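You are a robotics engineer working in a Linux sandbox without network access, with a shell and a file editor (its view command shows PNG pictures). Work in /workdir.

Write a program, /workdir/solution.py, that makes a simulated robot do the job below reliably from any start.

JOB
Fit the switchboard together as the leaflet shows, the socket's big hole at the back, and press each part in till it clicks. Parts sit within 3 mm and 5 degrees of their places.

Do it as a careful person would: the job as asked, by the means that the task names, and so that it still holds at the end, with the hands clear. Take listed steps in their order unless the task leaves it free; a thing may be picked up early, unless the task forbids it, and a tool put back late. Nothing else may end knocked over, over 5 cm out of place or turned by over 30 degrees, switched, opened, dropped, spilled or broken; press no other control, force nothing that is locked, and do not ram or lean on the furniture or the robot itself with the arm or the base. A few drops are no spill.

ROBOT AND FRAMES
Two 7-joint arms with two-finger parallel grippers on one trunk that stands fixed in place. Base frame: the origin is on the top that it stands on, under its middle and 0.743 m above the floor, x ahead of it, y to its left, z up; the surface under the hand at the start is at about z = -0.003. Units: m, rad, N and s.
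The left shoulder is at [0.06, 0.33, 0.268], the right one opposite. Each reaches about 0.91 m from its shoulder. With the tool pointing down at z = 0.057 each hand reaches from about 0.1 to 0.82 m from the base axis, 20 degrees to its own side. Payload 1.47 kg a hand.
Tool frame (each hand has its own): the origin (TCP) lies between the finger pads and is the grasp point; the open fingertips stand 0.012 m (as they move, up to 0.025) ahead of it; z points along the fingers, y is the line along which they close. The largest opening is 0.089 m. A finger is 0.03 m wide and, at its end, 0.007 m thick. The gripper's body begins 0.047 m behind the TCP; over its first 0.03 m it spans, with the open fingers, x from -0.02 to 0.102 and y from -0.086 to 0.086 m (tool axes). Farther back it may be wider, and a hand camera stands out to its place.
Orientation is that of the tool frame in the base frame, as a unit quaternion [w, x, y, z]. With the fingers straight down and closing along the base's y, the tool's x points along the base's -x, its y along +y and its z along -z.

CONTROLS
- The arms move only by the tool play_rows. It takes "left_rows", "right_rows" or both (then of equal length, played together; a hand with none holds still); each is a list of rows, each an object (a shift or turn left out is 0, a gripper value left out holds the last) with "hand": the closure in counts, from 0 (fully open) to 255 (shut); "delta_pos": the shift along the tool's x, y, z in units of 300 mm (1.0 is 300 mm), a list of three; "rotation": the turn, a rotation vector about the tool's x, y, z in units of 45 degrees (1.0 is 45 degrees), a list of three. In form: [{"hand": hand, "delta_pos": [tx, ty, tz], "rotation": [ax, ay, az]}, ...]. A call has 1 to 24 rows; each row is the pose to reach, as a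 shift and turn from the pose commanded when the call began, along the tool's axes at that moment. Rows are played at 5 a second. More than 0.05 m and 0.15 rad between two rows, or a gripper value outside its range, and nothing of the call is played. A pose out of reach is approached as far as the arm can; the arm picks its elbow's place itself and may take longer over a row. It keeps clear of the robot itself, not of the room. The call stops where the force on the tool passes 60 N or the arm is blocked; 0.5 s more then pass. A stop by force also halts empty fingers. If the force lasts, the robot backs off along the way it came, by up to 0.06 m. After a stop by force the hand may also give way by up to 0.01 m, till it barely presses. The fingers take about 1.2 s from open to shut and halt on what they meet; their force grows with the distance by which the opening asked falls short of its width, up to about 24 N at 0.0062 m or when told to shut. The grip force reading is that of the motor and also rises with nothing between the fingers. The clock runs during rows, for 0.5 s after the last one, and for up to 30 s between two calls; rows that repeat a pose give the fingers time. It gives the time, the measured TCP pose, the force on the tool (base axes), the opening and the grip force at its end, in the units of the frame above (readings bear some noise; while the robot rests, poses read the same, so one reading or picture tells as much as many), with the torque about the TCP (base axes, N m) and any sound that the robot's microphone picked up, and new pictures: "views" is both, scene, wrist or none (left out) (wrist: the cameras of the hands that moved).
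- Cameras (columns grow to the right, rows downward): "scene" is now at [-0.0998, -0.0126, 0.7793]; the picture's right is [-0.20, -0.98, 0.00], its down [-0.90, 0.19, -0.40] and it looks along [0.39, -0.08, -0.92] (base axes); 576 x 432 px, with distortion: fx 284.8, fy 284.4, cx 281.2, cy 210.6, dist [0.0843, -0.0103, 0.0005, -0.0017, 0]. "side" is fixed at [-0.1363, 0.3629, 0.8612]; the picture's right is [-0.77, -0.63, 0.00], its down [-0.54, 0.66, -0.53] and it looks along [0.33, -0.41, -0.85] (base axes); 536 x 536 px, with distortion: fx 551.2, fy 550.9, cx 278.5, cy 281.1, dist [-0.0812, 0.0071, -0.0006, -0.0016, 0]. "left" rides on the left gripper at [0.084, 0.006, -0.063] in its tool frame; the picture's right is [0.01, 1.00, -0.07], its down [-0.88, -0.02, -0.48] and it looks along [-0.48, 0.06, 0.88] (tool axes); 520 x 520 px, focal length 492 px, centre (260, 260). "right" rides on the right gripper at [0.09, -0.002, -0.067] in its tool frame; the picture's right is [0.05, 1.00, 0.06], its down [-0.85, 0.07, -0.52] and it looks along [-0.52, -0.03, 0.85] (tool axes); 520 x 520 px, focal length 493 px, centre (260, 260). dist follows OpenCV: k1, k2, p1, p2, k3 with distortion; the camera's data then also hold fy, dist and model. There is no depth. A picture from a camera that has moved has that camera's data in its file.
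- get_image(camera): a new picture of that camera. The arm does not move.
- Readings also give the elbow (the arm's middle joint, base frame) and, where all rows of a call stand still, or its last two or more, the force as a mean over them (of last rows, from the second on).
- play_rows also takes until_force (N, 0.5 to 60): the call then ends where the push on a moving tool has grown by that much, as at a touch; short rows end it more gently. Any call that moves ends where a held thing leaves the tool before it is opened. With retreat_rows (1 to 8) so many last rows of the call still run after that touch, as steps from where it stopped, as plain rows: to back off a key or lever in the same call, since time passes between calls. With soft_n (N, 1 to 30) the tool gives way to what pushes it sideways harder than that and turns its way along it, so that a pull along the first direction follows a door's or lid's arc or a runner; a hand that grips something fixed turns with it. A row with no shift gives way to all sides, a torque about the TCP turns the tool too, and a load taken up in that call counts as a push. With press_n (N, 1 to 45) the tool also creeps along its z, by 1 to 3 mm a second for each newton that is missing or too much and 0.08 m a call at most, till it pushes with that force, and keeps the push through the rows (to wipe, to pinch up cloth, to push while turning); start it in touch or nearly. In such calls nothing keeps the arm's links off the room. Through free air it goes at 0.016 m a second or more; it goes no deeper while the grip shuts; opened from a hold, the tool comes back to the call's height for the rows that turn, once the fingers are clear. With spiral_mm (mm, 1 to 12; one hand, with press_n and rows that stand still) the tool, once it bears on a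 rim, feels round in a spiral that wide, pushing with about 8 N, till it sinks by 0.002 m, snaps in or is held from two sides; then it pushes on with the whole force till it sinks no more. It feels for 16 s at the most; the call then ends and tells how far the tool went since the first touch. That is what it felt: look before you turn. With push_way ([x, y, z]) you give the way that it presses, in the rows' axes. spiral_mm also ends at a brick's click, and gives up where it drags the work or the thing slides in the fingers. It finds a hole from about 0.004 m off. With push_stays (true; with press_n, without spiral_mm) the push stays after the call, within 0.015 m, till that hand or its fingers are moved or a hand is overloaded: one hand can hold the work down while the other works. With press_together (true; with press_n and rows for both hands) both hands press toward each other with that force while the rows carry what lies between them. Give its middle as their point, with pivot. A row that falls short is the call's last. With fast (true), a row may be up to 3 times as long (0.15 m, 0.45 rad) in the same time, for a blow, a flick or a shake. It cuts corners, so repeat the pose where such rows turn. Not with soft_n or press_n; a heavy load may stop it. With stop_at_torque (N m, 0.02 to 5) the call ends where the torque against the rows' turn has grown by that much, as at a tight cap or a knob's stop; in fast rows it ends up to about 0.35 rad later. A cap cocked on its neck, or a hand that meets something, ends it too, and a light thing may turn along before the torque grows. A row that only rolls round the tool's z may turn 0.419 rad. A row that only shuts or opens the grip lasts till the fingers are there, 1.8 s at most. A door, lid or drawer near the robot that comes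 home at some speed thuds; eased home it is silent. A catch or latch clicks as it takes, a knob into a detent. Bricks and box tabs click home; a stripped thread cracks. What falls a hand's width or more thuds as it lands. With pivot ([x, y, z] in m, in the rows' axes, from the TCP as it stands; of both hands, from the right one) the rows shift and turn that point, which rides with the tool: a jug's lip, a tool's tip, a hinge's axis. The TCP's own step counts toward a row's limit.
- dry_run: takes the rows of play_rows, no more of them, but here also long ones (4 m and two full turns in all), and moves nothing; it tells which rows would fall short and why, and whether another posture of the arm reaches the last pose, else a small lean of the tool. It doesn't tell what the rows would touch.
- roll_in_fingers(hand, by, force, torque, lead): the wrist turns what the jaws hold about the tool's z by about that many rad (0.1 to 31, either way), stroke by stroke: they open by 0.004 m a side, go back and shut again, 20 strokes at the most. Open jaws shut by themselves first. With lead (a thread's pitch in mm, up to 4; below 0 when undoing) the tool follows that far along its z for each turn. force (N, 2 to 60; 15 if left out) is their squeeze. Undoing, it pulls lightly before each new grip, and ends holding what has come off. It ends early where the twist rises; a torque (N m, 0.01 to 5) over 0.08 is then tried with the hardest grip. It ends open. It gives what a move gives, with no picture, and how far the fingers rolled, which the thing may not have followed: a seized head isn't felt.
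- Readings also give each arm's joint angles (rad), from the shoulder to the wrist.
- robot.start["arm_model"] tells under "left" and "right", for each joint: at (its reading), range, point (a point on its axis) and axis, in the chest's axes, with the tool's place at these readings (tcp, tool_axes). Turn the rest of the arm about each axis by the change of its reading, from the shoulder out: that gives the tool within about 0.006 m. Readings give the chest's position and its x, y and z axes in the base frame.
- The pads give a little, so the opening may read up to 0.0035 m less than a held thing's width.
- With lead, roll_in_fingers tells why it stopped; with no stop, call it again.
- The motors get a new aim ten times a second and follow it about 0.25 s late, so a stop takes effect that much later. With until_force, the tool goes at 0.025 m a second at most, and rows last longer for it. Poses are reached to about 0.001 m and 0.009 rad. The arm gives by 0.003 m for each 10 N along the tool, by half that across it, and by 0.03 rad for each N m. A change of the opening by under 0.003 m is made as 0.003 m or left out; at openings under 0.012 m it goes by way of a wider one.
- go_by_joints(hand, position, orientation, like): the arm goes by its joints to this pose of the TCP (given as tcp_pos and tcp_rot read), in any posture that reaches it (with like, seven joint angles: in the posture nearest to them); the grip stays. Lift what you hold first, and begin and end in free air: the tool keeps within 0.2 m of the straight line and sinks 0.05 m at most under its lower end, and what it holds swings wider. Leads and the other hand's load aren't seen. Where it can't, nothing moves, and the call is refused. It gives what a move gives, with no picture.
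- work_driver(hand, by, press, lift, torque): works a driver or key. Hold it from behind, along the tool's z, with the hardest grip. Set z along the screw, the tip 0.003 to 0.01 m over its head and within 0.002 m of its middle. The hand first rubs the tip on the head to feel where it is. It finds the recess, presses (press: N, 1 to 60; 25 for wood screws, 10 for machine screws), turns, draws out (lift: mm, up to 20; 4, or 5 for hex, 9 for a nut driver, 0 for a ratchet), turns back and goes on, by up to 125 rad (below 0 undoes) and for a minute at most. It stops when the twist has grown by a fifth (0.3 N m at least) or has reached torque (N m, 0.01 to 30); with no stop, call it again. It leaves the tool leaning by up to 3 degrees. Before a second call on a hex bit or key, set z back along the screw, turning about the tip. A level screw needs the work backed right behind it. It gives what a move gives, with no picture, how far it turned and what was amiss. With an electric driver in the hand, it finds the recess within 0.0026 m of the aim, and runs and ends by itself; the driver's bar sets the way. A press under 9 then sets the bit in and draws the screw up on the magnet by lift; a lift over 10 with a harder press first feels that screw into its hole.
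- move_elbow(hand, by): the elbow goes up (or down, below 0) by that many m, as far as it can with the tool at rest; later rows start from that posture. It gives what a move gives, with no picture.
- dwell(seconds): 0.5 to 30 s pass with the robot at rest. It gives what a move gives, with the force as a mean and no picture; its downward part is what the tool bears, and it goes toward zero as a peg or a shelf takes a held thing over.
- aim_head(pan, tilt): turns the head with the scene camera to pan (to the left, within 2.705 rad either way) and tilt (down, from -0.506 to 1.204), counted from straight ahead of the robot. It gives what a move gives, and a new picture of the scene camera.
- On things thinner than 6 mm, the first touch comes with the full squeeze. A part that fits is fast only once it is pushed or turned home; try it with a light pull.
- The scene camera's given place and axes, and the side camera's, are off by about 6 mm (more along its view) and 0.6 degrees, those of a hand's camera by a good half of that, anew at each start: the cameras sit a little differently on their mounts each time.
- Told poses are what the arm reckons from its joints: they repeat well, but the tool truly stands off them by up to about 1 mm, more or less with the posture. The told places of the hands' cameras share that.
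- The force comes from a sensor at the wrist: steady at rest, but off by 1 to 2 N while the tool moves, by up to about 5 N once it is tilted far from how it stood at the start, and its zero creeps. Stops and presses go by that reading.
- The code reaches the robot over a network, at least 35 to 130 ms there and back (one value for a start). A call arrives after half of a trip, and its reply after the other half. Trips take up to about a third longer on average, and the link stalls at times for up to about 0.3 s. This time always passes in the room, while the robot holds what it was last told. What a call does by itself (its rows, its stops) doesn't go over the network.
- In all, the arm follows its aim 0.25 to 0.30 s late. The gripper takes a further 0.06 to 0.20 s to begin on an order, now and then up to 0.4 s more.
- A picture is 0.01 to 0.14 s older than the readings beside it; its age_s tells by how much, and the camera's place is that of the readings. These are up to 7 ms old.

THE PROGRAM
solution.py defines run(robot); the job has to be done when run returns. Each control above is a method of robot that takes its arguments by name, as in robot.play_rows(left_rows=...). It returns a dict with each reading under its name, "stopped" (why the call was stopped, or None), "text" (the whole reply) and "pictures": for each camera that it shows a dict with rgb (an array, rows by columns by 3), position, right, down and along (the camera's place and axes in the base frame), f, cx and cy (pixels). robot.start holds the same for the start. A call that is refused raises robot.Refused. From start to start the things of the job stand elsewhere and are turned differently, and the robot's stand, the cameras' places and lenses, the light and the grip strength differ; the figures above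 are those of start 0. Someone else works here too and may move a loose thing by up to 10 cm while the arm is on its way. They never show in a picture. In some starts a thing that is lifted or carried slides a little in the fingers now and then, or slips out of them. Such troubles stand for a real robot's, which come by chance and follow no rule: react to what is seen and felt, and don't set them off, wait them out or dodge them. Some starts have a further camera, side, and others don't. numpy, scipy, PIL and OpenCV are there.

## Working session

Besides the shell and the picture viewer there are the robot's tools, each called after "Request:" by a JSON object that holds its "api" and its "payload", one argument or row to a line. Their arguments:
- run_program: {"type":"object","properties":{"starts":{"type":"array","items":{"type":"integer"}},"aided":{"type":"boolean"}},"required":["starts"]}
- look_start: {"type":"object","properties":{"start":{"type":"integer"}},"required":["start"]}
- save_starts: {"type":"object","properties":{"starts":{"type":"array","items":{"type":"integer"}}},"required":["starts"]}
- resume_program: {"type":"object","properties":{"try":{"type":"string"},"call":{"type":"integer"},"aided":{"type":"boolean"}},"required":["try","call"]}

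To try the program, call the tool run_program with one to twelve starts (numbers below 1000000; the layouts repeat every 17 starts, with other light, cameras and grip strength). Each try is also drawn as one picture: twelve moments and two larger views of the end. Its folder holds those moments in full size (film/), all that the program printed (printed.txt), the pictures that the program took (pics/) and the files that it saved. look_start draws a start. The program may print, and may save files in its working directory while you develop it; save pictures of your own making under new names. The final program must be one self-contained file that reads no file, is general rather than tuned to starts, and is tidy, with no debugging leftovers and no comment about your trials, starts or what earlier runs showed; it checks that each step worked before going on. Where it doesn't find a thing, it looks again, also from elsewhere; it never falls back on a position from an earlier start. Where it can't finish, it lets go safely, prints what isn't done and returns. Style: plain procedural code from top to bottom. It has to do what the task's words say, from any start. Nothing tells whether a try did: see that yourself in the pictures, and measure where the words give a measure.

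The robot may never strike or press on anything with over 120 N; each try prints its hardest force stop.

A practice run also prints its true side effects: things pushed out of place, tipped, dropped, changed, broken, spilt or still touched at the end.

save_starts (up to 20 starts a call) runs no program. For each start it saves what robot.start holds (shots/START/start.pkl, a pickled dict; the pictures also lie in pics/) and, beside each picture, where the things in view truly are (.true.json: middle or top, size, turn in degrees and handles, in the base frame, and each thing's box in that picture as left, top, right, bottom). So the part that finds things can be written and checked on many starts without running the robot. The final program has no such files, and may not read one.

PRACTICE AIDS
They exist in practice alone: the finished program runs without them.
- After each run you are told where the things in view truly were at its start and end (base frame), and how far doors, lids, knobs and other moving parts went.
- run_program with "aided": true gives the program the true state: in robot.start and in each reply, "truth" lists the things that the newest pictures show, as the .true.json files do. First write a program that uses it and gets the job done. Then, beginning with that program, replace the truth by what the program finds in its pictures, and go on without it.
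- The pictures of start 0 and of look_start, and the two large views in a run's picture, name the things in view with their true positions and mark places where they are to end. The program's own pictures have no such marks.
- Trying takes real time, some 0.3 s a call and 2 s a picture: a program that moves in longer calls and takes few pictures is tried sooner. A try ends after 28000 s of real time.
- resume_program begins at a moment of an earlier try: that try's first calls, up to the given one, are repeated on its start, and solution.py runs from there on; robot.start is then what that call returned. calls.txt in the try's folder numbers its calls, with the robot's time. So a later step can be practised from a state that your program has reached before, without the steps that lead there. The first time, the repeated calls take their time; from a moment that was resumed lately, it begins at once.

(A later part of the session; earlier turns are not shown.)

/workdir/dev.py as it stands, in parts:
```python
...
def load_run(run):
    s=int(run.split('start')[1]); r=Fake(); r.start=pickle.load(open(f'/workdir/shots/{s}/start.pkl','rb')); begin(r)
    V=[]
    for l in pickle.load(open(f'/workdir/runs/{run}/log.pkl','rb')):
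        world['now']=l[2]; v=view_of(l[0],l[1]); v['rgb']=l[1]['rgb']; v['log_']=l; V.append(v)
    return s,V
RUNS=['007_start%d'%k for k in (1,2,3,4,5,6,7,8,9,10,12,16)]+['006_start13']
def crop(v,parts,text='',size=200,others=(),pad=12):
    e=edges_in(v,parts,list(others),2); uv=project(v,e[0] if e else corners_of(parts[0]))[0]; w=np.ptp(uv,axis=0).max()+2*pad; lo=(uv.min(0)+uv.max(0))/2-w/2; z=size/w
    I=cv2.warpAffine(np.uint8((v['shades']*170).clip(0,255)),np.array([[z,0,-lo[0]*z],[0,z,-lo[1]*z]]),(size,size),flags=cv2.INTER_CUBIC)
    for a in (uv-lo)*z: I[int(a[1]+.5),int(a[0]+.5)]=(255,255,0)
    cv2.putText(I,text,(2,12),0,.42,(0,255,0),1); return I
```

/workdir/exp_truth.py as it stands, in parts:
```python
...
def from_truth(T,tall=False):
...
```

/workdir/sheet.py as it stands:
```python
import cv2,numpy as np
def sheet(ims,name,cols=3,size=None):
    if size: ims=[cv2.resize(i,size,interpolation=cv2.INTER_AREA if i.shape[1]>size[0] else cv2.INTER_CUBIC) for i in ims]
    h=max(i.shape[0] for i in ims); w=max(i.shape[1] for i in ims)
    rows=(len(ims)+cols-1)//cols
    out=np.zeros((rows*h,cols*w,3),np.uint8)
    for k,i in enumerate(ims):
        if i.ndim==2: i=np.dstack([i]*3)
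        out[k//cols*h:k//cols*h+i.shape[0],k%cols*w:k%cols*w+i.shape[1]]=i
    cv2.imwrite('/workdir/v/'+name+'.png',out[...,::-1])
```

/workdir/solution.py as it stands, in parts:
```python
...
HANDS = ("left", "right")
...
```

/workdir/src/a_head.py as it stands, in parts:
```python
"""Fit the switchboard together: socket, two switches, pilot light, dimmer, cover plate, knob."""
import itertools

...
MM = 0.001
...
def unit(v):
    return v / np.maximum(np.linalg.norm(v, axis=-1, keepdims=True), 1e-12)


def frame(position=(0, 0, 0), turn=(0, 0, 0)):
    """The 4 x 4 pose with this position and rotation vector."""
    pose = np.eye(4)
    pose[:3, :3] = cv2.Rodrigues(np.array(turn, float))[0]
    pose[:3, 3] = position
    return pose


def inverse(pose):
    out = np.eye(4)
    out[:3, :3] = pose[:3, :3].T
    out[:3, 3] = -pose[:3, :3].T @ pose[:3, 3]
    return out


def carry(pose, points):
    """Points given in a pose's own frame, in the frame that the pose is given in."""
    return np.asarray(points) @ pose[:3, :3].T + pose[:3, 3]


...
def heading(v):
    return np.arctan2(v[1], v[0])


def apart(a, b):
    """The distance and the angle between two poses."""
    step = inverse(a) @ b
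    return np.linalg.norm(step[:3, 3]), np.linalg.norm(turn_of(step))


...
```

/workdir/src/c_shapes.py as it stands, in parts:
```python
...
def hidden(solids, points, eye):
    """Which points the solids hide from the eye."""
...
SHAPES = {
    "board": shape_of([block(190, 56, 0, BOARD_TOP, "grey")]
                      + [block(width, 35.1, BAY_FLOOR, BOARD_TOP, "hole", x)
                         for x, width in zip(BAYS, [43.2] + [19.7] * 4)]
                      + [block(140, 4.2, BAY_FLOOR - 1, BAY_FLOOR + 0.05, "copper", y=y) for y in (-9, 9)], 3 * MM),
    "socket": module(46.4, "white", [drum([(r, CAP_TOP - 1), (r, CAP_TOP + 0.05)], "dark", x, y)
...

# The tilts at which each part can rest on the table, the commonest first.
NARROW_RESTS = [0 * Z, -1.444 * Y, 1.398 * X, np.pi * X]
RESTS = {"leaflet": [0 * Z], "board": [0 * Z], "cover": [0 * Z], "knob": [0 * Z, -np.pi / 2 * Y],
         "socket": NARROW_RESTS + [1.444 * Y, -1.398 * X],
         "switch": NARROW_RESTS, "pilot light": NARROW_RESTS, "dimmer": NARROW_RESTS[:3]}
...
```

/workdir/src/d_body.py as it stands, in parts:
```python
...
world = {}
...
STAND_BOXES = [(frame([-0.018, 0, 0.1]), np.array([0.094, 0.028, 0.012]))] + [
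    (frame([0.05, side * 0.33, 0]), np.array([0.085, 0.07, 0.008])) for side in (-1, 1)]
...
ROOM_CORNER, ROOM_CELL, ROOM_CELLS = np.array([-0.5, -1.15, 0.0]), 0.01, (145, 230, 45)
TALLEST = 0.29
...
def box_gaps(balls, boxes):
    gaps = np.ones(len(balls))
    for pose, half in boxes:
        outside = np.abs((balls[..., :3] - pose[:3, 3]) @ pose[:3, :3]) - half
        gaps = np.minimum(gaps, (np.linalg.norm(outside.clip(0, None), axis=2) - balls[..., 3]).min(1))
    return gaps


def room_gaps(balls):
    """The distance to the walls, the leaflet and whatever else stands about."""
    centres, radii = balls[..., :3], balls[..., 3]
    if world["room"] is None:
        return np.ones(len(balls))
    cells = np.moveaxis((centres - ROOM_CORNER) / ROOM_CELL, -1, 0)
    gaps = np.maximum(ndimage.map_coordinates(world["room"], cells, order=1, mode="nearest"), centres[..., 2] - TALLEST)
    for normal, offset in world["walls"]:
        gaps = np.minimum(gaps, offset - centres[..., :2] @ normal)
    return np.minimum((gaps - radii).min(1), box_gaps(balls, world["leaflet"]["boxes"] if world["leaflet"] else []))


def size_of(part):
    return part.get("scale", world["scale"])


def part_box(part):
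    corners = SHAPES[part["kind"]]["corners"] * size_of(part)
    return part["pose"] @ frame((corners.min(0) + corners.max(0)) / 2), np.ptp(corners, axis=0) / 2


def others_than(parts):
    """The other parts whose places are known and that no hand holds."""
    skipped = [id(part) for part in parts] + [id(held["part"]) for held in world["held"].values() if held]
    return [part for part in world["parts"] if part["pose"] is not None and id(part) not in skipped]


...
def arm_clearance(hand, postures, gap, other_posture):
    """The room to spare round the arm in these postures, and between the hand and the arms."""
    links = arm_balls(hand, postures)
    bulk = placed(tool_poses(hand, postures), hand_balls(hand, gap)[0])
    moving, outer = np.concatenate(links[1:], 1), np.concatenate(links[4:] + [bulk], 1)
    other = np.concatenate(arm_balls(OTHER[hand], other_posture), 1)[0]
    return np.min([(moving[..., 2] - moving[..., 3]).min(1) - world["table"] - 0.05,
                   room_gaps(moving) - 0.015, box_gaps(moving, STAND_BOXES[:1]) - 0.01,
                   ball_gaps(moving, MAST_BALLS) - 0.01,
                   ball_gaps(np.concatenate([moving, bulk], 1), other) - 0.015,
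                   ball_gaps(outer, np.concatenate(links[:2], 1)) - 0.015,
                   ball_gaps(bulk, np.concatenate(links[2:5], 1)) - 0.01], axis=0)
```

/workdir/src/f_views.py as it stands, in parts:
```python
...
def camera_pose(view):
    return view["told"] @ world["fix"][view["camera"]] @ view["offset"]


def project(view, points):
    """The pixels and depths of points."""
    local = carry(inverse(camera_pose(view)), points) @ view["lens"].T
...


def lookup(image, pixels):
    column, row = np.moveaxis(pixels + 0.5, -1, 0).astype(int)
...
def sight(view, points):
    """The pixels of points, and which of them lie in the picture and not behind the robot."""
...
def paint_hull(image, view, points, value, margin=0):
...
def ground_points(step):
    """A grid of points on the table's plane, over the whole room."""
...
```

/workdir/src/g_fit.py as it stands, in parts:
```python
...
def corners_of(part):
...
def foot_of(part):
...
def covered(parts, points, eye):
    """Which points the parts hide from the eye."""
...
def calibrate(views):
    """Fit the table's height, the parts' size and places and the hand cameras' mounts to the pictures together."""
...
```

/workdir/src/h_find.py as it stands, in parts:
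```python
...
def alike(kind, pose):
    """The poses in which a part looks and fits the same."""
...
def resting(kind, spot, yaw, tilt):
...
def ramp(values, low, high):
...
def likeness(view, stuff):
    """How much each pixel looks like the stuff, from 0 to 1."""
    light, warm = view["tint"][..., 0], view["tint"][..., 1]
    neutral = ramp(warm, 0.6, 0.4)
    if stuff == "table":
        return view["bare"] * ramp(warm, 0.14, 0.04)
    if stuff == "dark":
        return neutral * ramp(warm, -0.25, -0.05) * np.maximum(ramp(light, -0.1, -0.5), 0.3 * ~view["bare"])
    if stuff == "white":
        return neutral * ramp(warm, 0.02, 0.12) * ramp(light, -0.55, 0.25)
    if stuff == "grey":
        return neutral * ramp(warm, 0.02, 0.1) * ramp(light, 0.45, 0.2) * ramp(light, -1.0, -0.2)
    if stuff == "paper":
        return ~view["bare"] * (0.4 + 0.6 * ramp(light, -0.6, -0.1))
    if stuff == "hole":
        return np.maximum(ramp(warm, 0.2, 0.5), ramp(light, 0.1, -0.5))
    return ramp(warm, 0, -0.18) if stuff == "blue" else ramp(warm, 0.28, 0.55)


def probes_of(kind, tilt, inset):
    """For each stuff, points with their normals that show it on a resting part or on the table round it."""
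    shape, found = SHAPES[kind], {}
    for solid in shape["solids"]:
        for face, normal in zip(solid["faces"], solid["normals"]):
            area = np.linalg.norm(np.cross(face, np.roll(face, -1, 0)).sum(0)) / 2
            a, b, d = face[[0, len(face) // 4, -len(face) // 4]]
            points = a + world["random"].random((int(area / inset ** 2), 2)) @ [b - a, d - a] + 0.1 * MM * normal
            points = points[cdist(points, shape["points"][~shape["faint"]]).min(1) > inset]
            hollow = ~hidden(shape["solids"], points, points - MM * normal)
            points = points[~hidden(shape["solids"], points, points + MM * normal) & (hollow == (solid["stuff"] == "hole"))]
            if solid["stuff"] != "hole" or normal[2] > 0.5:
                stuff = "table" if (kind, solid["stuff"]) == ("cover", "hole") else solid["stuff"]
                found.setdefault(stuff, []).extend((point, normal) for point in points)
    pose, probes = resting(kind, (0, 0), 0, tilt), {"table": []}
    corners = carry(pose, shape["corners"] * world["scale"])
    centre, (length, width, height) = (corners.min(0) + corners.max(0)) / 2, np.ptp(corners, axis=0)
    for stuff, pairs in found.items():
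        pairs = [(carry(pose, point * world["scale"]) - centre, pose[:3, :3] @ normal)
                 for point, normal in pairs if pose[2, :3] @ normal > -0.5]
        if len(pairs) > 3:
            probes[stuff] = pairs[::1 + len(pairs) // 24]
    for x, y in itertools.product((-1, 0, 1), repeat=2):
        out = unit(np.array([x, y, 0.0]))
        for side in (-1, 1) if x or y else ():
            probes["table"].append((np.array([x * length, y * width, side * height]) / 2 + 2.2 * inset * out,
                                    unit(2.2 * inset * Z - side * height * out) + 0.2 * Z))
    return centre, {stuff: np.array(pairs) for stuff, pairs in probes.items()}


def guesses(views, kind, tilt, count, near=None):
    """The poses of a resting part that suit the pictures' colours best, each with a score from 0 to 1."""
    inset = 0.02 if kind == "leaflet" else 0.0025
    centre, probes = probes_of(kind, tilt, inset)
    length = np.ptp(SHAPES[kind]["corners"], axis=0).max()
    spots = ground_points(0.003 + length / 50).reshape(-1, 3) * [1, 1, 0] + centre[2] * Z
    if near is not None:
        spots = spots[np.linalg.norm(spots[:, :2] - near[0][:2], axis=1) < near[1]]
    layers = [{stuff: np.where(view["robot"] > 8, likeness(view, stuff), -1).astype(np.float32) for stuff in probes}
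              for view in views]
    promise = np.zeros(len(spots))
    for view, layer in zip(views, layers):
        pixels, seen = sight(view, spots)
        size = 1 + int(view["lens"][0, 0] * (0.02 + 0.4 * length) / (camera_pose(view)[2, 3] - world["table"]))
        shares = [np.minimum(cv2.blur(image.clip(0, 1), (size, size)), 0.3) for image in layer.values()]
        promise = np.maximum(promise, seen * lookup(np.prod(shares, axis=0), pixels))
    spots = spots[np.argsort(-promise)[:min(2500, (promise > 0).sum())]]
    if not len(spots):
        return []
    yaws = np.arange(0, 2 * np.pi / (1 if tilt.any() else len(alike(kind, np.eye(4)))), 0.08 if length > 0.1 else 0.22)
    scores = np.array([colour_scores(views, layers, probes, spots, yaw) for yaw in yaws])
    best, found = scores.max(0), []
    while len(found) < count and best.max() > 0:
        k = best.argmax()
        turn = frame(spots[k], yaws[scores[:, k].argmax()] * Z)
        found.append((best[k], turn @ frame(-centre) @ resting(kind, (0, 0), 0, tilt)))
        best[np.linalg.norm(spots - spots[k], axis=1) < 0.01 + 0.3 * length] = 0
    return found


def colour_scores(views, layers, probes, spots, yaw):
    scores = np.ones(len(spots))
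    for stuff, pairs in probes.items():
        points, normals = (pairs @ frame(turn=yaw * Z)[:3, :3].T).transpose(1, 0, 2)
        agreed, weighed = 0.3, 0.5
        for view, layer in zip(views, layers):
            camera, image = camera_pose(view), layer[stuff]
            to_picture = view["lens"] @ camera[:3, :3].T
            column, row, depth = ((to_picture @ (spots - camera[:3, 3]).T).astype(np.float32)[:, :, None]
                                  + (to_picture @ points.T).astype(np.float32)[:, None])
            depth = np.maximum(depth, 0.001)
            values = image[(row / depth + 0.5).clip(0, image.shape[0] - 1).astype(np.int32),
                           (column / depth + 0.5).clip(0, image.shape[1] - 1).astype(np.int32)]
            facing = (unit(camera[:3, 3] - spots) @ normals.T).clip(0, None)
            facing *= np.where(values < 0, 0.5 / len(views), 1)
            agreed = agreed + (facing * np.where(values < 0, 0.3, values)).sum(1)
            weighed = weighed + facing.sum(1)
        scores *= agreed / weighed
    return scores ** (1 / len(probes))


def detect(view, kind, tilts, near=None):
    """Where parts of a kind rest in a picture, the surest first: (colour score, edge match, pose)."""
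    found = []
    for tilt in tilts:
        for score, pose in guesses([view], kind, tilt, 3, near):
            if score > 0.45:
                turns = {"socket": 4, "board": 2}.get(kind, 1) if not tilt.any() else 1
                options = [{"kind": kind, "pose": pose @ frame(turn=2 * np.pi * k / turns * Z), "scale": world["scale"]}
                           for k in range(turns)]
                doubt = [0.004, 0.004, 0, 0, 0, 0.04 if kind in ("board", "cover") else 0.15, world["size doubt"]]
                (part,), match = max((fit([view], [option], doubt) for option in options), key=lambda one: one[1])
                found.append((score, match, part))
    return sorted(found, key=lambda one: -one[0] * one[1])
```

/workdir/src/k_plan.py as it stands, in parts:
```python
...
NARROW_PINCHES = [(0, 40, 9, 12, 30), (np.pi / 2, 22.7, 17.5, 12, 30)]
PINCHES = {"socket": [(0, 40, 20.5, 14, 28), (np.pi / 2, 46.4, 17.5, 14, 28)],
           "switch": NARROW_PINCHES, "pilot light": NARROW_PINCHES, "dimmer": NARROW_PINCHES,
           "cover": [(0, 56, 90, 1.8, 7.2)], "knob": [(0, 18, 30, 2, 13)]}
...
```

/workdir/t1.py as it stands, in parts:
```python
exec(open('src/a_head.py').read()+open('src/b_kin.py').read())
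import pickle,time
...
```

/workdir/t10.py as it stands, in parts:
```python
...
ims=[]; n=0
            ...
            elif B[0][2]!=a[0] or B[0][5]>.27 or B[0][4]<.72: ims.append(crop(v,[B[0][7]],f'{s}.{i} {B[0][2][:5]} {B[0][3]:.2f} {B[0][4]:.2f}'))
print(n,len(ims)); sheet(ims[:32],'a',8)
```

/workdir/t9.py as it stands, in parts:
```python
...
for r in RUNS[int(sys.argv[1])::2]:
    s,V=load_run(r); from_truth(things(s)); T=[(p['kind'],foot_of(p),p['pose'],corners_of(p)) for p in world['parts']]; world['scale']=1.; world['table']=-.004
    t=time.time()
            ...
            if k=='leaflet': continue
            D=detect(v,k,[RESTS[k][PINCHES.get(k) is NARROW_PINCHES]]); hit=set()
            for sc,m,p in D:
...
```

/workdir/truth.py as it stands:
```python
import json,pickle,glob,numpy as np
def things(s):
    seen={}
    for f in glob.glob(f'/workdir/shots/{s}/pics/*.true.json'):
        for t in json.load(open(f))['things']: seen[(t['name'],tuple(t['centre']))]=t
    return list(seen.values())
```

View /workdir/v/a.png

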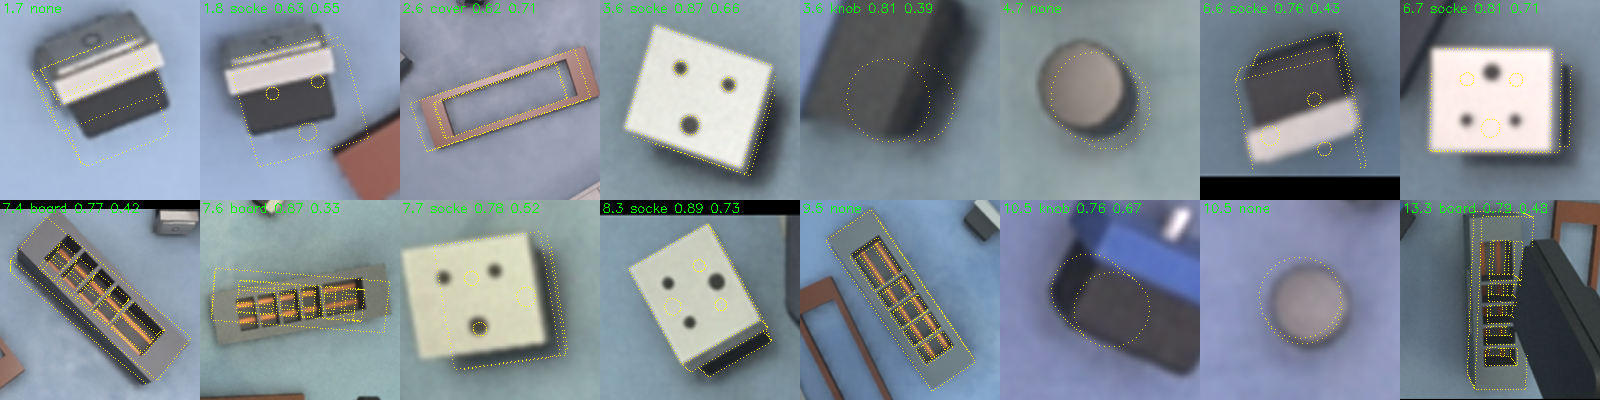

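```bash
cd /workdir && python - <<'E'
s=open('src/h_find.py').read()
s=s.replace('np.maximum(ramp(light, -0.1, -0.5), 0.3 * ~view["bare"])','np.maximum(ramp(light, -0.1, -0.5), 0.35 * ramp(warm, 0.05, 0.15))')
s=s.replace('ramp(light, -0.55, 0.25)','ramp(light, -1.0, 0.25)')
old=s[s.index("def probes_of"):s.index("def guesses")]
s=s.replace(old,'''@functools.cache
def face_points(kind, inset):
    """For each stuff of a shape, points on its faces that keep clear of the edges, with their normals."""
    shape, found = SHAPES[kind], {}
    for solid in shape["solids"]:
        stuff = "table" if (kind, solid["stuff"]) == ("cover", "hole") else solid["stuff"]
        for face, normal in zip(solid["faces"], solid["normals"]):
            area = np.linalg.norm(np.cross(face, np.roll(face, -1, 0)).sum(0)) / 2
            a, b, d = face[[0, len(face) // 4, -len(face) // 4]]
            points = a + world["random"].random((int(area / inset ** 2), 2)) @ [b - a, d - a] + 0.1 * MM * normal
            points = points[cdist(points, shape["points"][~shape["faint"]]).min(1) > inset]
            backed, buried = (hidden(shape["solids"], points, points + side * MM * normal) for side in (-1, 1))
            shown = ~backed & (normal[2] > 0.5) if solid["stuff"] == "hole" else backed & ~buried
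            found.setdefault(stuff, []).extend((point, normal) for point in points[shown])
    return {stuff: np.array(pairs) for stuff, pairs in found.items() if len(pairs) > 15}


def probes_of(kind, tilt, inset):
    """A resting part's middle, and from there points with normals on each of its stuffs and on the table round it."""
    pose, probes = resting(kind, (0, 0), 0, tilt), {"table": []}
    corners = carry(pose, SHAPES[kind]["corners"] * world["scale"])
    centre, half = (corners.min(0) + corners.max(0)) / 2, np.ptp(corners, axis=0) / 2
    for stuff, pairs in face_points(kind, inset).items():
        pairs = pairs[pairs[:, 1] @ pose[2, :3] > -0.5]
        probes[stuff] = [(carry(pose, point * world["scale"]) - centre, pose[:3, :3] @ normal)
                         for point, normal in pairs[::1 + len(pairs) // 24]]
    for out, share, level in itertools.product((X, Y, -X, -Y), (-0.9, 0, 0.9), (-1, 1)):
        probes["table"].append(((out + share * np.cross(Z, out) + level * Z) * half + 2.2 * inset * out,
                                unit(1.1 * inset * Z - level * half[2] * out) + 0.2 * Z))
    return centre, {stuff: np.array(pairs) for stuff, pairs in probes.items()}


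''')
s=s.replace("[:min(2500, (promise > 0).sum())]","[:min(1200 if length > 0.1 else 600, (promise > 0).sum())]")
s=s[:s.index("def detect")]+'''def cap_stuff(view, part):
    """Whether a module's cap is red, blue or white."""
    pairs = face_points(part["kind"], 0.0025)[SHAPES[part["kind"]]["solids"][0]["stuff"]]
    points, eye = carry(part["pose"], pairs[:, 0] * size_of(part)), camera_pose(view)[:3, 3]
    pixels, seen = sight(view, points)
    seen &= ~covered([part], points, eye) & ((unit(eye - points) @ part["pose"][:3, :3] * pairs[:, 1]).sum(1) > 0.3)
    redness = np.median(lookup(view["tint"], pixels[seen]) @ [0, 1, -2]) if seen.any() else 0.2
    view["redness"] = redness
    return "red" if redness > 0.56 else "blue" if redness < 0.05 else "white"


def refine(view, part):
    """Fit a roughly placed resting part, trying the ways round in which it looks nearly the same."""
    kind, upright = part["kind"], part["pose"][2, 2] > 0.99
    long = kind in ("board", "cover")
    doubt = [0.015 if long else 0.004, 0.004, 0, 0, 0, 0.06 if long else 0.18, world["size doubt"]]
    turns = {"socket": 4, "board": 2}.get(kind, 1) if upright else 1
    best = [part], 0
    for _ in range(3):
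        pose = best[0][0]["pose"]
        options = [dict(best[0][0], pose=pose @ frame(turn=2 * np.pi * k / turns * Z)) for k in range(turns)]
        best = max([best] + [fit([view], [option], doubt, (), pose[:3, :3] if long else np.eye(3), 2)
                             for option in options], key=lambda one: one[1])
    return best[0][0], best[1]


def detect(view, kind, tilts, near=None):
    """Where parts of a kind may rest in a picture: (colour score, edge match, part)."""
    found = []
    for tilt in tilts:
        for score, pose in guesses([view], kind, tilt, 4, near):
            if score > 0.55:
                part, match = refine(view, {"kind": kind, "pose": pose, "scale": world["scale"]})
                if kind not in CAPS or cap_stuff(view, part) == CAPS[kind]:
                    part["red"]=view.get("redness")
                    found.append((score, match, part))
    return found


'''
open('src/h_find.py','w').write(s)
s=open('src/a_head.py').read().replace('import itertools','import functools\nimport itertools'); open('src/a_head.py','w').write(s)
s=open('src/c_shapes.py').read().replace('# The tilts at','CAPS = {"socket": "white", "switch": "white", "pilot light": "red", "dimmer": "blue"}\n\n# The tilts at'); open('src/c_shapes.py','w').write(s)
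s=open('t9.py').read().replace("world['scale']=1.; world['table']=-.004","S0=world['scale']; world['table']=-.004").replace("            D=detect","            world['scale'],world['size doubt']=(1.,.05) if k=='board' else (S0,.01)\n            D=detect"); open('t9.py','w').write(s)
s=open('t10.py').read().replace("print(n,len(ims))","""        for r in A:
            if r[4]>.7 and r[6]>.7 and min(np.linalg.norm(foot_of(r[7])-a[1]) for a in T)>.025: ims.append(crop(v,[r[7]],f'{s}.{i} FALSE {r[2][:5]} {r[3]:.2f} {r[4]:.2f}'))
for k in CAPS: print(k,np.percentile([r[7]['red'] for r in R if r[2]==k and r[5]<.27 and r[4]>.7],[0,5,50,95,100]))
print(n,len(ims))"""); open('t10.py','w').write(s)
E
export OMP_NUM_THREADS=1 OPENBLAS_NUM_THREADS=1; python t9.py 0 & python t9.py 1; wait; python t10.py
```

```text
missed 2 6 cover
2 6.228651801745097
missed 4 6 board
4 5.237852176030477
missed 6 6 board
6 6.486684560775757
8 5.986116528511047
missed 10 5 knob
10 5.990189870198567
16 5.726823616027832
missed 1 7 switch
1 6.240182797114055
3 6.221465682983398
missed 5 3 socket
5 6.306547164916992
missed 7 4 board
7 6.294485529263814
9 6.173142731189728
12 6.072227478027344
13 6.059055924415588
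socket [0.0778 0.1168 0.2832 0.3548 0.3856]
switch [0.0679 0.1316 0.2572 0.4059 0.4355]
pilot light [0.748  0.8702 1.6203 2.5661 3.1756]
dimmer [-0.9246 -0.7358 -0.293  -0.0179  0.0456]
238 15
```

View /workdir/v/a.png

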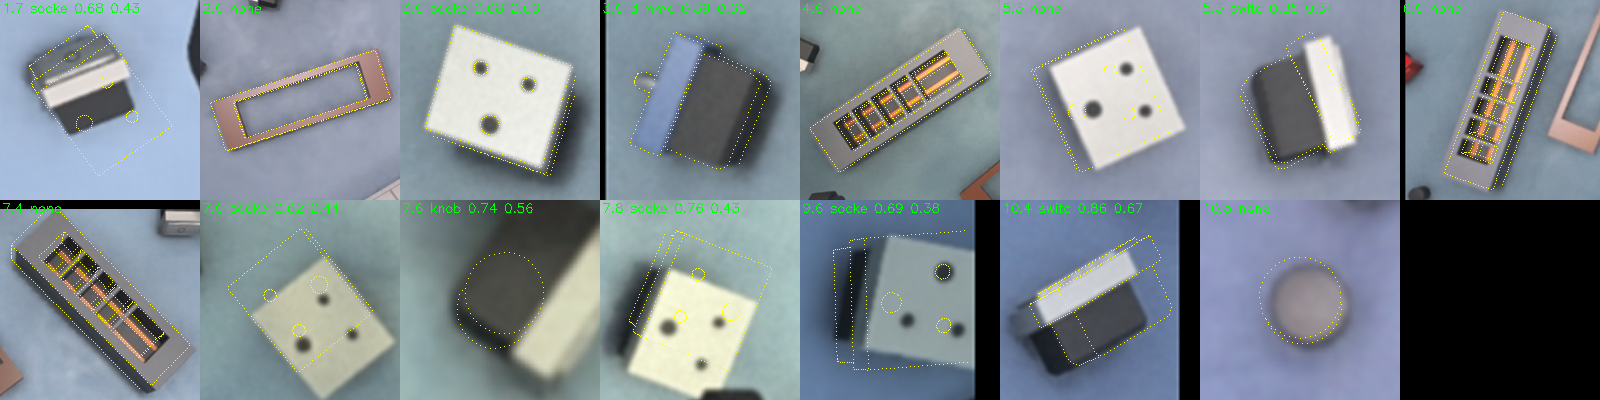

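```bash
cd /workdir && python - <<'E'
s=open('src/h_find.py').read()
old=s[s.index("def guesses"):s.index("def colour_scores")]
s=s.replace(old,'')
s=s.replace("facing = (unit(camera[:3, 3] - spots) @ normals.T).clip(0, None)","facing = (unit(camera[:3, 3] - spots) @ normals.T - 0.2).clip(0, None)")
s=s.replace("half[2] * out) + 0.2 * Z))","half[2] * out) + 0.4 * Z))")
s=s.replace("def cap_stuff",'''def guesses(views, kind, tilt, count, near=None):
    """The poses of a resting part that suit the pictures' colours best, each with a score from 0 to 1."""
    centre, probes = probes_of(kind, tilt, 0.02 if kind == "leaflet" else 0.0025)
    length = np.ptp(SHAPES[kind]["corners"], axis=0).max()
    step, turn = 0.006 + length / 30, 0.17 if length > 0.1 else 0.45
    spots = ground_points(step).reshape(-1, 3) * [1, 1, 0] + centre[2] * Z
    if near is not None:
        spots = spots[np.linalg.norm(spots[:, :2] - near[0][:2], axis=1) < near[1]]
    layers = [{stuff: np.where(view["robot"] > 8, likeness(view, stuff), -1).astype(np.float32) for stuff in probes}
              for view in views]
    promise = np.zeros(len(spots))
    for view, layer in zip(views, layers):
        pixels, seen = sight(view, spots)
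        size = 1 + int(view["lens"][0, 0] * (0.02 + length) / (camera_pose(view)[2, 3] - world["table"]))
        shares = [np.minimum(cv2.blur(image.clip(0, 1), (size, size)), 0.2) for image in layer.values()]
        promise = np.maximum(promise, seen * lookup(np.prod(shares, axis=0), pixels))
    spots = spots[np.argsort(-promise)[:min(2000, (promise > 0.02 ** len(probes)).sum())]]
    yaws = np.arange(0, 2 * np.pi / (1 if tilt.any() else len(alike(kind, np.eye(4)))), turn)
    scores, found = np.array([colour_scores(views, layers, probes, spots, yaw) for yaw in yaws]), []
    while len(found) < count and scores.any():
        y, s = np.unravel_index(scores.argmax(), scores.shape)
        scores[:, np.linalg.norm(spots - spots[s], axis=1) < 0.015 + 0.3 * length] = 0
        close = spots[s] + step / 3 * np.array(list(itertools.product(range(-3, 4), range(-3, 4), [0])))
        turns = yaws[y] + turn / 3 * np.arange(-3, 4)
        finer = np.array([colour_scores(views, layers, probes, close, yaw) for yaw in turns])
        y, s = np.unravel_index(finer.argmax(), finer.shape)
        found.append((finer[y, s], frame(close[s], turns[y] * Z) @ frame(-centre) @ resting(kind, (0, 0), 0, tilt)))
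    return sorted(found, key=lambda one: -one[0])


def cap_stuff''')
s=s.replace('''    redness = np.median(lookup(view["tint"], pixels[seen]) @ [0, 1, -2]) if seen.any() else 0.2
    view["redness"] = redness
    return "red" if redness > 0.56 else "blue" if redness < 0.05 else "white"''','''    _, warm, green = np.median(lookup(view["tint"], pixels[seen]), axis=0) if seen.any() else np.zeros(3)
    view["redness"] = warm
    return "red" if warm - 2 * green > 0.6 else "blue" if warm < 0 else "white"''')
s=s.replace('''                             for option in options], key=lambda one: one[1])
    return best''','''                             for option in options], key=lambda one: one[1])
        if not 0.42 < best[1] < 0.9:
            break
    return best''').replace("if score > 0.55:","if score > 0.5:")
open('src/h_find.py','w').write(s)
E
export OMP_NUM_THREADS=1 OPENBLAS_NUM_THREADS=1; python t9.py 0 & python t9.py 1; wait; python t10.py
```

```text
missed 1 7 cover
1 4.2905705372492475
3 3.6242987155914306
missed 5 3 board
5 3.6206984519958496
missed 7 3 board
missed 7 4 board
7 3.823994239171346
9 3.2879891395568848
12 3.8826284408569336
13 4.0437034368515015
2 3.815701166788737
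4 3.5627975861231485
missed 6 5 board
6 3.4032294750213623
missed 8 3 board
8 4.1450536251068115
missed 10 5 knob
10 4.03702441851298
16 4.200938081741333
socket [0.1397 0.1861 0.2567 0.3416 0.3694]
switch [0.0129 0.1006 0.2537 0.3581 0.3932]
pilot light [0.4702 0.5867 0.9521 1.3431 1.4085]
dimmer [-0.7392 -0.7022 -0.4159 -0.1153 -0.068 ]
238 14
```

View /workdir/v/a.png

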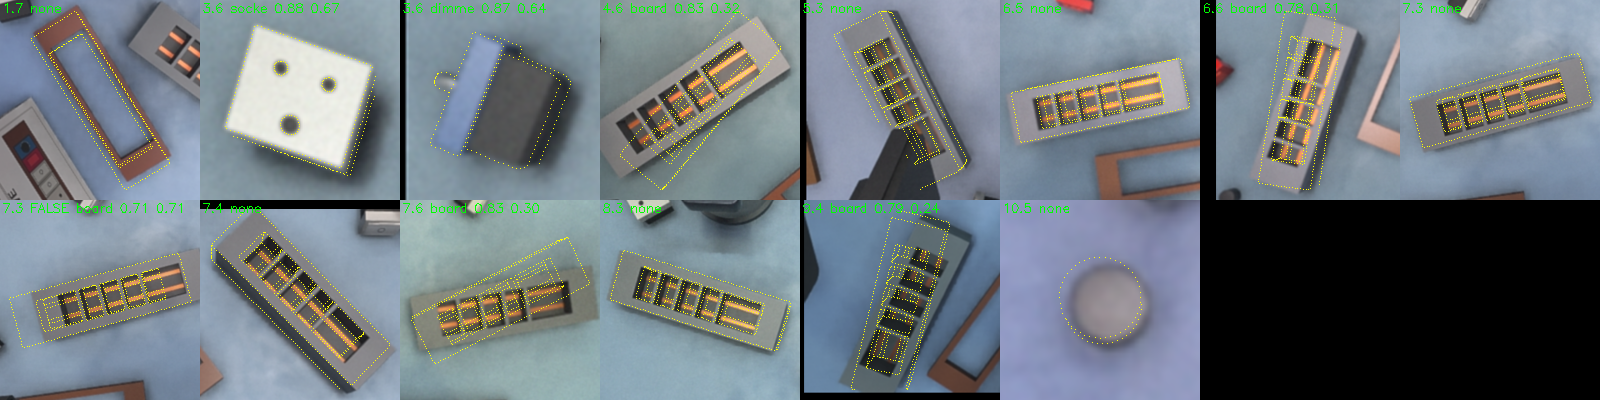

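```bash
cd /workdir && python - <<'E'
s=open('src/h_find.py').read()
s=s.replace('''        pairs = pairs[pairs[:, 1] @ pose[2, :3] > -0.5]
''','''        pairs = pairs[pairs[:, 1] @ pose[2, :3] > np.arange(len(pairs)) % 2 - 0.5]
''').replace("pairs[::1 + len(pairs) // 24]]","pairs[::1 + len(pairs) // (60 if half[0] > 0.05 else 24)]]")
open('src/h_find.py','w').write(s)
E
cat > t7.py <<'E'
from dev import *
s,V=load_run('007_start7'); from_truth(things(s)); world['scale']=1.
c,pr=probes_of('board',0*Z,.0025); print({k:(len(a),(a[:,1,2]>.9).sum()) for k,a in pr.items()}); print((pr['hole'][:,0]*1000).round().T)
b=world['board']
for i in (3,4,6):
    v=V[i]; L=[{st: np.where(v["robot"] > 8, likeness(v, st), -1).astype(np.float32) for st in pr}]
    f=fit([v],[dict(b,scale=1.)],[.006,.006,0,0,0,.03,.05])[0][0]
    print([colour_scores([v],L,{k:pr[k]},part_box(f)[0][None,:3,3],heading(f['pose'][:,0])).round(2) for k in pr],[(round(g[0],2),np.round(apart(g[1],f['pose']),3)) for g in guesses([v],'board',0*Z,2)])
E
python t7.py
```

```text
{'table': (24, np.int64(0)), 'grey': (59, np.int64(22)), 'hole': (56, np.int64(56))}
[[-47. -50. -61. -43. -41. -42. -33. -49. -40. -57. -64. -63. -65. -33. -29. -39. -37. -63. -42. -34. -64. -36. -17. -18. -17. -12.  -9. -13.  -5. -16.  17.  13.  11.
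   17.  12.  14.   7.  13.  18.  41.  42.  42.  39.  30.  37.  34.  41.  53.  65.  66.  62.  58.  66.  64.  61.  65.]
 [ 15.   2.  -1.  -4.  -0.  -3.  13. -12.  -5. -14.  -9.  -3.   2. -12.  10.   2.   9.   1.  -3. -11.  11. -11.   6.  -5.  -2.   6.  10. -11.  -8.  13. -13.   0.  -6.
   13.  -4. -10.   1.   7. -13.  -3.  11.  11. -13.  -4.   7.   1.  -7. -11.   3. -15.  15. -11.   8.   8.  -3.   3.]
 [ 16.  16.  16.  16.  16.  16.  16.  16.  16.  16.  16.  16.  16.  16.  16.  16.  16.  16.  16.  16.  16.  16.  16.  16.  16.  16.  16.  16.  16.  16.  16.  16.  16.
   16.  16.  16.  16.  16.  16.  16.  16.  16.  16.  16.  16.  16.  16.  16.  16.  16.  16.  16.  16.  16.  16.  16.]]
[array([0.39]), array([0.98]), array([0.97])] [(np.float64(0.81), array([0.006, 3.13 ])), (np.float64(0.68), array([0.053, 3.04 ]))]
[array([0.31]), array([0.87]), array([0.99])] [(np.float64(0.76), array([0.007, 0.07 ])), (np.float64(0.7), array([0.252, 2.927]))]
[array([0.55]), array([0.97]), array([0.99])] [(np.float64(0.84), array([0.005, 3.133])), (np.float64(0.71), array([0.273, 0.186]))]
```

```bash
cd /workdir && python - <<'E'
s=open('src/h_find.py').read()
old=s[s.index('        probes["table"].append(((out'):s.index("    return centre, {stuff")]
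s=s.replace(old,'''        gap = 0.005 + inset + 0.07 * abs(half @ out)
        probes["table"].append(((out + share * np.cross(Z, out) + level * Z) * half + gap * out,
                                unit(0.3 * gap * Z - level * half[2] * out) + 0.3 * Z))
''')
open('src/h_find.py','w').write(s)
E
python t7.py | tail -3; export OMP_NUM_THREADS=1 OPENBLAS_NUM_THREADS=1; python t9.py 0 & python t9.py 1; wait; python t10.py
```

```text
[array([0.88]), array([0.98]), array([0.97])] [(np.float64(0.93), array([0.003, 0.013])), (np.float64(0.66), array([0.06, 0.1 ]))]
[array([0.89]), array([0.87]), array([0.99])] [(np.float64(0.89), array([0.003, 0.013])), (np.float64(0.69), array([0.252, 0.183]))]
[array([0.93]), array([0.97]), array([0.99])] [(np.float64(0.95), array([0.002, 3.133])), (np.float64(0.74), array([0.264, 2.98 ]))]
2 4.235416452089946
4 4.384448528289795
6 4.776171112060547
8 4.980775634447734
missed 10 5 knob
10 4.145865400632222
16 4.61893401145935
1 4.2953492403030396
3 4.509617757797241
5 5.29959397315979
7 4.994281570116679
9 4.564639031887054
12 4.026248534520467
13 4.68562912940979
socket [0.1239 0.1614 0.2491 0.3372 0.3703]
switch [0.     0.1003 0.2507 0.3586 0.3883]
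pilot light [0.4668 0.5685 0.951  1.353  1.4081]
dimmer [-0.7447 -0.6869 -0.4102 -0.1312 -0.0639]
238 3
```

View /workdir/v/a.png

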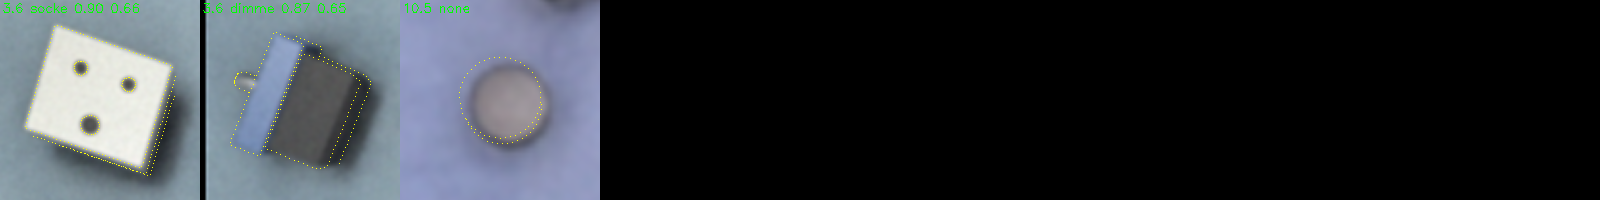

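```bash
cd /workdir && cat > src/i_room.py <<'E'
# ---------------------------------------------------------------- mapping what stands about

def find_walls(views):
    """Lines along which a dark crease parts the table from a plain surface, as (normal, offset)."""
    ground = ground_points(ROOM_CELL).reshape(-1, 3)
    votes, looks = np.zeros((2, len(ground)))
    for view in views:
        light = cv2.GaussianBlur(np.log(view["shades"]).mean(2), (0, 0), 1.2)
        crease = cv2.morphologyEx(light, cv2.MORPH_BLACKHAT, np.ones((15, 15)))
        beside_table = cv2.blur(view["bare"].astype(np.float32), (15, 15)) > 0.25
        pixels, seen = sight(view, ground)
        votes += seen * lookup(ramp(crease, 0.07, 0.15) * beside_table - 0.7 * (view["bare"] & (crease < 0.05)), pixels)
        looks += seen
    ground, votes, walls = ground[:, :2], votes / np.maximum(looks, 1), []
    normals = [np.array([np.cos(angle), np.sin(angle)]) for angle in np.radians(np.arange(360))]
    while len(walls) < 4:
        lines = np.array([np.bincount((ground @ normal / 0.02).clip(0, 60).astype(int), votes, 61)[8:60]
                          for normal in normals])
        if lines.max() < 25:
            break
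        direction, distance = np.unravel_index(lines.argmax(), lines.shape)
        walls.append((normals[direction], 0.02 * (distance + 8)))
        votes[ground @ walls[-1][0] > walls[-1][1] - 0.03] = 0
    return walls


def find_leaflet(views):
    """The tent-shaped leaflet that stands next to the board, or None."""
    for score, pose in guesses(views, "leaflet", 0 * Z, 1, (foot_of(world["board"]), 0.55)):
        leaflet = {"kind": "leaflet", "pose": pose, "scale": 1.0}
        for doubt in (0.02, 0.008):
            (leaflet,), match = fit(views, [leaflet], [doubt, doubt, 0, 0, 0, 3 * doubt, 3 * doubt])
        leaflet["sc"]=(score,match)
        if score > 0.7:
            return leaflet
    return None


def map_room(views):
    """The distance to the nearest place that no picture shows to be free, the parts and the leaflet aside."""
    ground, levels = ground_points(ROOM_CELL), np.arange(ROOM_CELLS[2]) * ROOM_CELL
    free = box_gaps(np.insert(ground.reshape(-1, 1, 3), 3, 0, axis=2), STAND_BOXES[1:]).reshape(ground.shape[:2]) < 0.03
    free |= np.hypot(ground[..., 0] / 1.3, ground[..., 1]) < 0.09
    known = others_than([]) + [world["leaflet"]] * bool(world["leaflet"])
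    clear = []
    for view in views:
        image, margin = view["bare"].astype(np.uint8), 2 if view["camera"] in HANDS else 3
        for part in known:
            if project(view, corners_of(part))[1].min() > 0.02:
                paint_hull(image, view, corners_of(part), 1, 5)
        image = cv2.morphologyEx(image, cv2.MORPH_CLOSE, np.ones((7, 7))) & (view["robot"] > 8)
        clear.append(ndimage.binary_erosion(image, iterations=margin))
    layers = []
    for level in levels:
        for view, image in zip(views, clear):
            pixels, seen = sight(view, ground[~free] + level * Z)
            free[~free] = seen & lookup(image, pixels)
        layers.append(~ndimage.binary_opening(~free, np.ones((2, 2))) | (level > TALLEST))
    return (ndimage.distance_transform_edt(np.stack(layers, 2)) - 0.8) * ROOM_CELL


E
python - <<'E'
s=open('src/d_body.py').read()
old=s[s.index("def room_gaps"):s.index("def size_of")]
s=s.replace(old,'''def room_gaps(balls):
    """The distance to the walls, the leaflet and whatever else stands about."""
    centres, leaflet = balls[..., :3], world["leaflet"]
    gaps = centres[..., 2] - TALLEST
    if world["room"] is not None:
        cells = np.moveaxis((centres - ROOM_CORNER) / ROOM_CELL, -1, 0)
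        gaps = np.maximum(gaps, ndimage.map_coordinates(world["room"], cells, order=1, mode="nearest"))
    for normal, offset in world["walls"]:
        gaps = np.minimum(gaps, offset - centres[..., :2] @ normal)
    if leaflet:
        tent = SHAPES["leaflet"]["solids"][0]
        beyond = carry(inverse(leaflet["pose"]), centres) @ tent["normals"].T - tent["offsets"] * leaflet["scale"]
        gaps = np.minimum(gaps, beyond.max(2) - 0.003)
    return (gaps - balls[..., 3]).min(1)


''').replace("room_gaps(moving) - 0.015,","room_gaps(np.concatenate(links[2:], 1)) - 0.015,")
open('src/d_body.py','w').write(s)
E
cat > t7.py <<'E'
from dev import *
ims=[]
for r in RUNS:
    s,V=load_run(r); from_truth(things(s)); T=things(s); lt=[t for t in T if t['name']=='switchboard leaflet']
    t=time.time(); world['walls']=find_walls(V[:3]); t1=time.time()
    rank={}
    for k in ('board','socket','switch','pilot light','dimmer','cover','knob'):
        G=guesses(V[:3],k,RESTS[k][PINCHES.get(k) is NARROW_PINCHES],4)
        rank[k[:3]]=''.join(('%d'%(g[0]*10)+('*' if any(p['kind']==k and np.linalg.norm(foot_of(p)-foot_of(dict(kind=k,pose=g[1])))<.03 for p in world['parts']) else ' ')) for g in G)
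    t2=time.time(); S,Zt=world['scale'],world['table']
    calibrate(V[3:]); calibrate(V[3:]); t3=time.time()
    L=world['leaflet']=find_leaflet(V); t4=time.time(); world['room']=map_room(V); t5=time.time()
    print(s,[(round(np.degrees(heading(n))),round(float(o),2)) for n,o in world['walls']],*rank.values(),sep='|')
    print('    scale %.3f %.3f table %.4f %.4f'%(S,world['scale'],Zt,world['table']),L and (L['pose'][:2,3],round(np.degrees(heading(L['pose'][:,0]))),round(float(L['scale']*.42),3),np.round(L['sc'],2)),lt and (lt[0]['centre'][:2],lt[0]['yaw'],lt[0]['size'][0]),np.diff([t,t1,t2,t3,t4,t5]).round(1))
    H=(world['room']<0).sum(2); I=cv2.applyColorMap(np.uint8(H*8),cv2.COLORMAP_VIRIDIS)[...,::-1].copy(); G=ground_points(.01)
    for n,o in world['walls']: I[G[...,:2]@n>o]//=3
    I=cv2.resize(I,None,fx=2,fy=2,interpolation=0)
    for p in world['parts']+[L]*bool(L): cv2.polylines(I,[cv2.convexHull(((corners_of(p)-ROOM_CORNER)[:,1::-1]*200+1).astype('i4'))],True,(255,255,255))
    ims.append(I[::-1,::-1])
sheet(ims,'a',4)
E
python t7.py
```

```text
1|[(-4, 0.72), (-94, 0.84), (172, 0.16)]|7*6 6 6 |6 6 6 6 |8*8*7 6 |7*6 6 6 |9*4 4 4 |6 6 6 6 |8 7 7 7 
    scale 1.016 1.014 table -0.0050 -0.0033 (array([ 0.5913, -0.0994]), -94, 0.418, array([0.91, 0.74])) ([0.591, -0.105], -94.0, 0.422) [0.2 1.2 5.8 1.1 0.4]
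2|[(3, 0.7), (-88, 0.78), (-177, 0.16)]|9*7 7 6 |9*7 7 6 |9*8 7 6 |9*6 6 5 |9*6 5 5 |7*7 7 6 |8 7 7 7 
    scale 0.995 0.991 table -0.0060 -0.0047 (array([ 0.5655, -0.0007]), -92, 0.405, array([0.86, 0.67])) ([0.563, 0.003], -90.0, 0.416) [0.2 1.1 5.  1.1 0.4]
3|[(2, 0.64), (-89, 0.72), (-178, 0.18)]|8*7 7 6 |9*7 6 6 |9*9*7 6 |8*6 5 5 |9*5 5 4 |7 7 7 7*|8 8 8 7 
    scale 1.011 1.004 table -0.0050 -0.0028 (array([ 0.5062, -0.0414]), -91, 0.419, array([0.9, 0.6])) ([0.514, -0.034], -91.0, 0.453) [0.2 1.  5.3 1.2 0.4]
4|[(-2, 0.76), (-92, 0.86), (172, 0.16)]|8*7 7 6 |8*7 7 7 |8*8*7 7 |8*5 5 5 |8*7 4 4 |6*6 6 6 |8 8 8 7 
    scale 1.042 1.038 table -0.0070 -0.0031 (array([ 0.672, -0.307]), -93, 0.398, array([0.9 , 0.71])) ([0.666, -0.31], -93.0, 0.405) [0.2 1.  4.3 1.1 0.5]
5|[(3, 0.7), (-89, 0.68), (-179, 0.16)]|7*7 6 6 |8*6 6 6 |7 7 6*6*|6 6*6 5 |7*5 5 5 |7 7 6 6 |8 8 8 7 
    scale 0.968 0.969 table -0.0080 -0.0065 (array([0.5666, 0.0328]), -87, 0.392, array([0.91, 0.64])) ([0.57, 0.032], -87.0, 0.41) [0.2 1.  5.5 1.1 0.4]
6|[(5, 0.68), (-86, 0.8), (178, 0.26)]|9*7 7 7 |8 8*7 7 |9*8*7 7 |8*6 6 6 |9*7*4 4 |7*6 6 6 |8 8 8 8 
    scale 1.021 1.017 table -0.0090 -0.0047 (array([ 0.6797, -0.0686]), -11, 0.413, array([0.85, 0.35])) ([0.574, -0.065], -80.0, 0.402) [0.2 1.1 5.1 1.1 0.4]
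7|[(-1, 0.62), (-90, 0.7)]|8*7 7 6 |8*7 6 6 |8*7 6 6 |7*6 5 5 |9*7*5 4 |6 6 6*6 |9 8*8 8 
    scale 1.053 1.051 table -0.0030 -0.0006 (array([0.5292, 0.0178]), -89, 0.398, array([0.9 , 0.56])) ([0.519, 0.02], -93.0, 0.399) [0.2 1.  5.1 1.2 0.4]
8|[(-1, 0.62), (-91, 0.68), (179, 0.22)]|9*7 7 7 |7*7 7 6 |8*8*6 6 |8*6 6 6 |9*5 5 5 |6*6 6 6 |9*8 8 8 
    scale 1.032 1.027 table -0.0090 -0.0072 (array([ 0.4949, -0.074 ]), -89, 0.393, array([0.93, 0.7 ])) ([0.496, -0.073], -89.0, 0.411) [0.2 1.  4.9 1.1 0.4]
9|[(5, 0.78), (-86, 0.98), (179, 0.16)]|8*7 7 6 |6 6 5 5 |7*6 6 6 |7*5 5 5 |7*5 5 5 |6 6 5 5 |8*8 8 8 
    scale 1.074 1.069 table -0.0070 -0.0041 (array([ 0.6653, -0.1992]), -94, 0.419, array([0.88, 0.65])) ([0.663, -0.211], -95.0, 0.421) [0.2 1.  4.  1.  0.4]
10|[(8, 0.7), (-83, 0.78), (-177, 0.2)]|9*7 7 6 |7 6 6 5 |9*8*6 6 |8*6 5 5 |8*7*6 5 |6 6 5 5 |8 8 7 7 
    scale 0.984 0.982 table -0.0090 -0.0114 (array([ 0.5871, -0.0066]), -87, 0.394, array([0.91, 0.69])) ([0.589, -0.007], -87.0, 0.412) [0.2 1.1 5.7 1.1 0.4]
12|[(-5, 0.62), (-96, 0.66)]|9*7 7 6 |9*7 7 6 |9*8*8 7 |8*6 5 5 |9*5 5 5 |6 6 6 5 |9 8 8 8 
    scale 1.005 0.999 table -0.0050 -0.0012 (array([ 0.5071, -0.0357]), -96, 0.387, array([0.94, 0.67])) ([0.512, -0.034], -96.0, 0.405) [0.2 1.  6.1 1.2 0.4]
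16|[(2, 0.62), (-87, 0.58), (-178, 0.2)]|9*7 7 6 |8*7 7 7 |8*8*7 6 |7*5 5 5 |9*6 5 5 |7 7*6 6 |7 7 7 7 
    scale 0.968 0.969 table -0.0090 -0.0073 (array([0.5491, 0.0961]), -86, 0.38, array([0.86, 0.59])) ([0.525, 0.091], -88.0, 0.389) [0.2 1.  4.3 1.  0.4]
13|[(141, 0.5)]|8*6 6 5 |9*7*6 6 |8*7 7 6 |8*6 6 5 |9*7*6 6 |7 6 6 6 |8 7 7 7 
    scale 0.926 0.900 table -0.0020 0.0023 None ([0.136, 0.682], 55.0, 0.412) [0.1 0.9 2.7 0.5 0.2]
```

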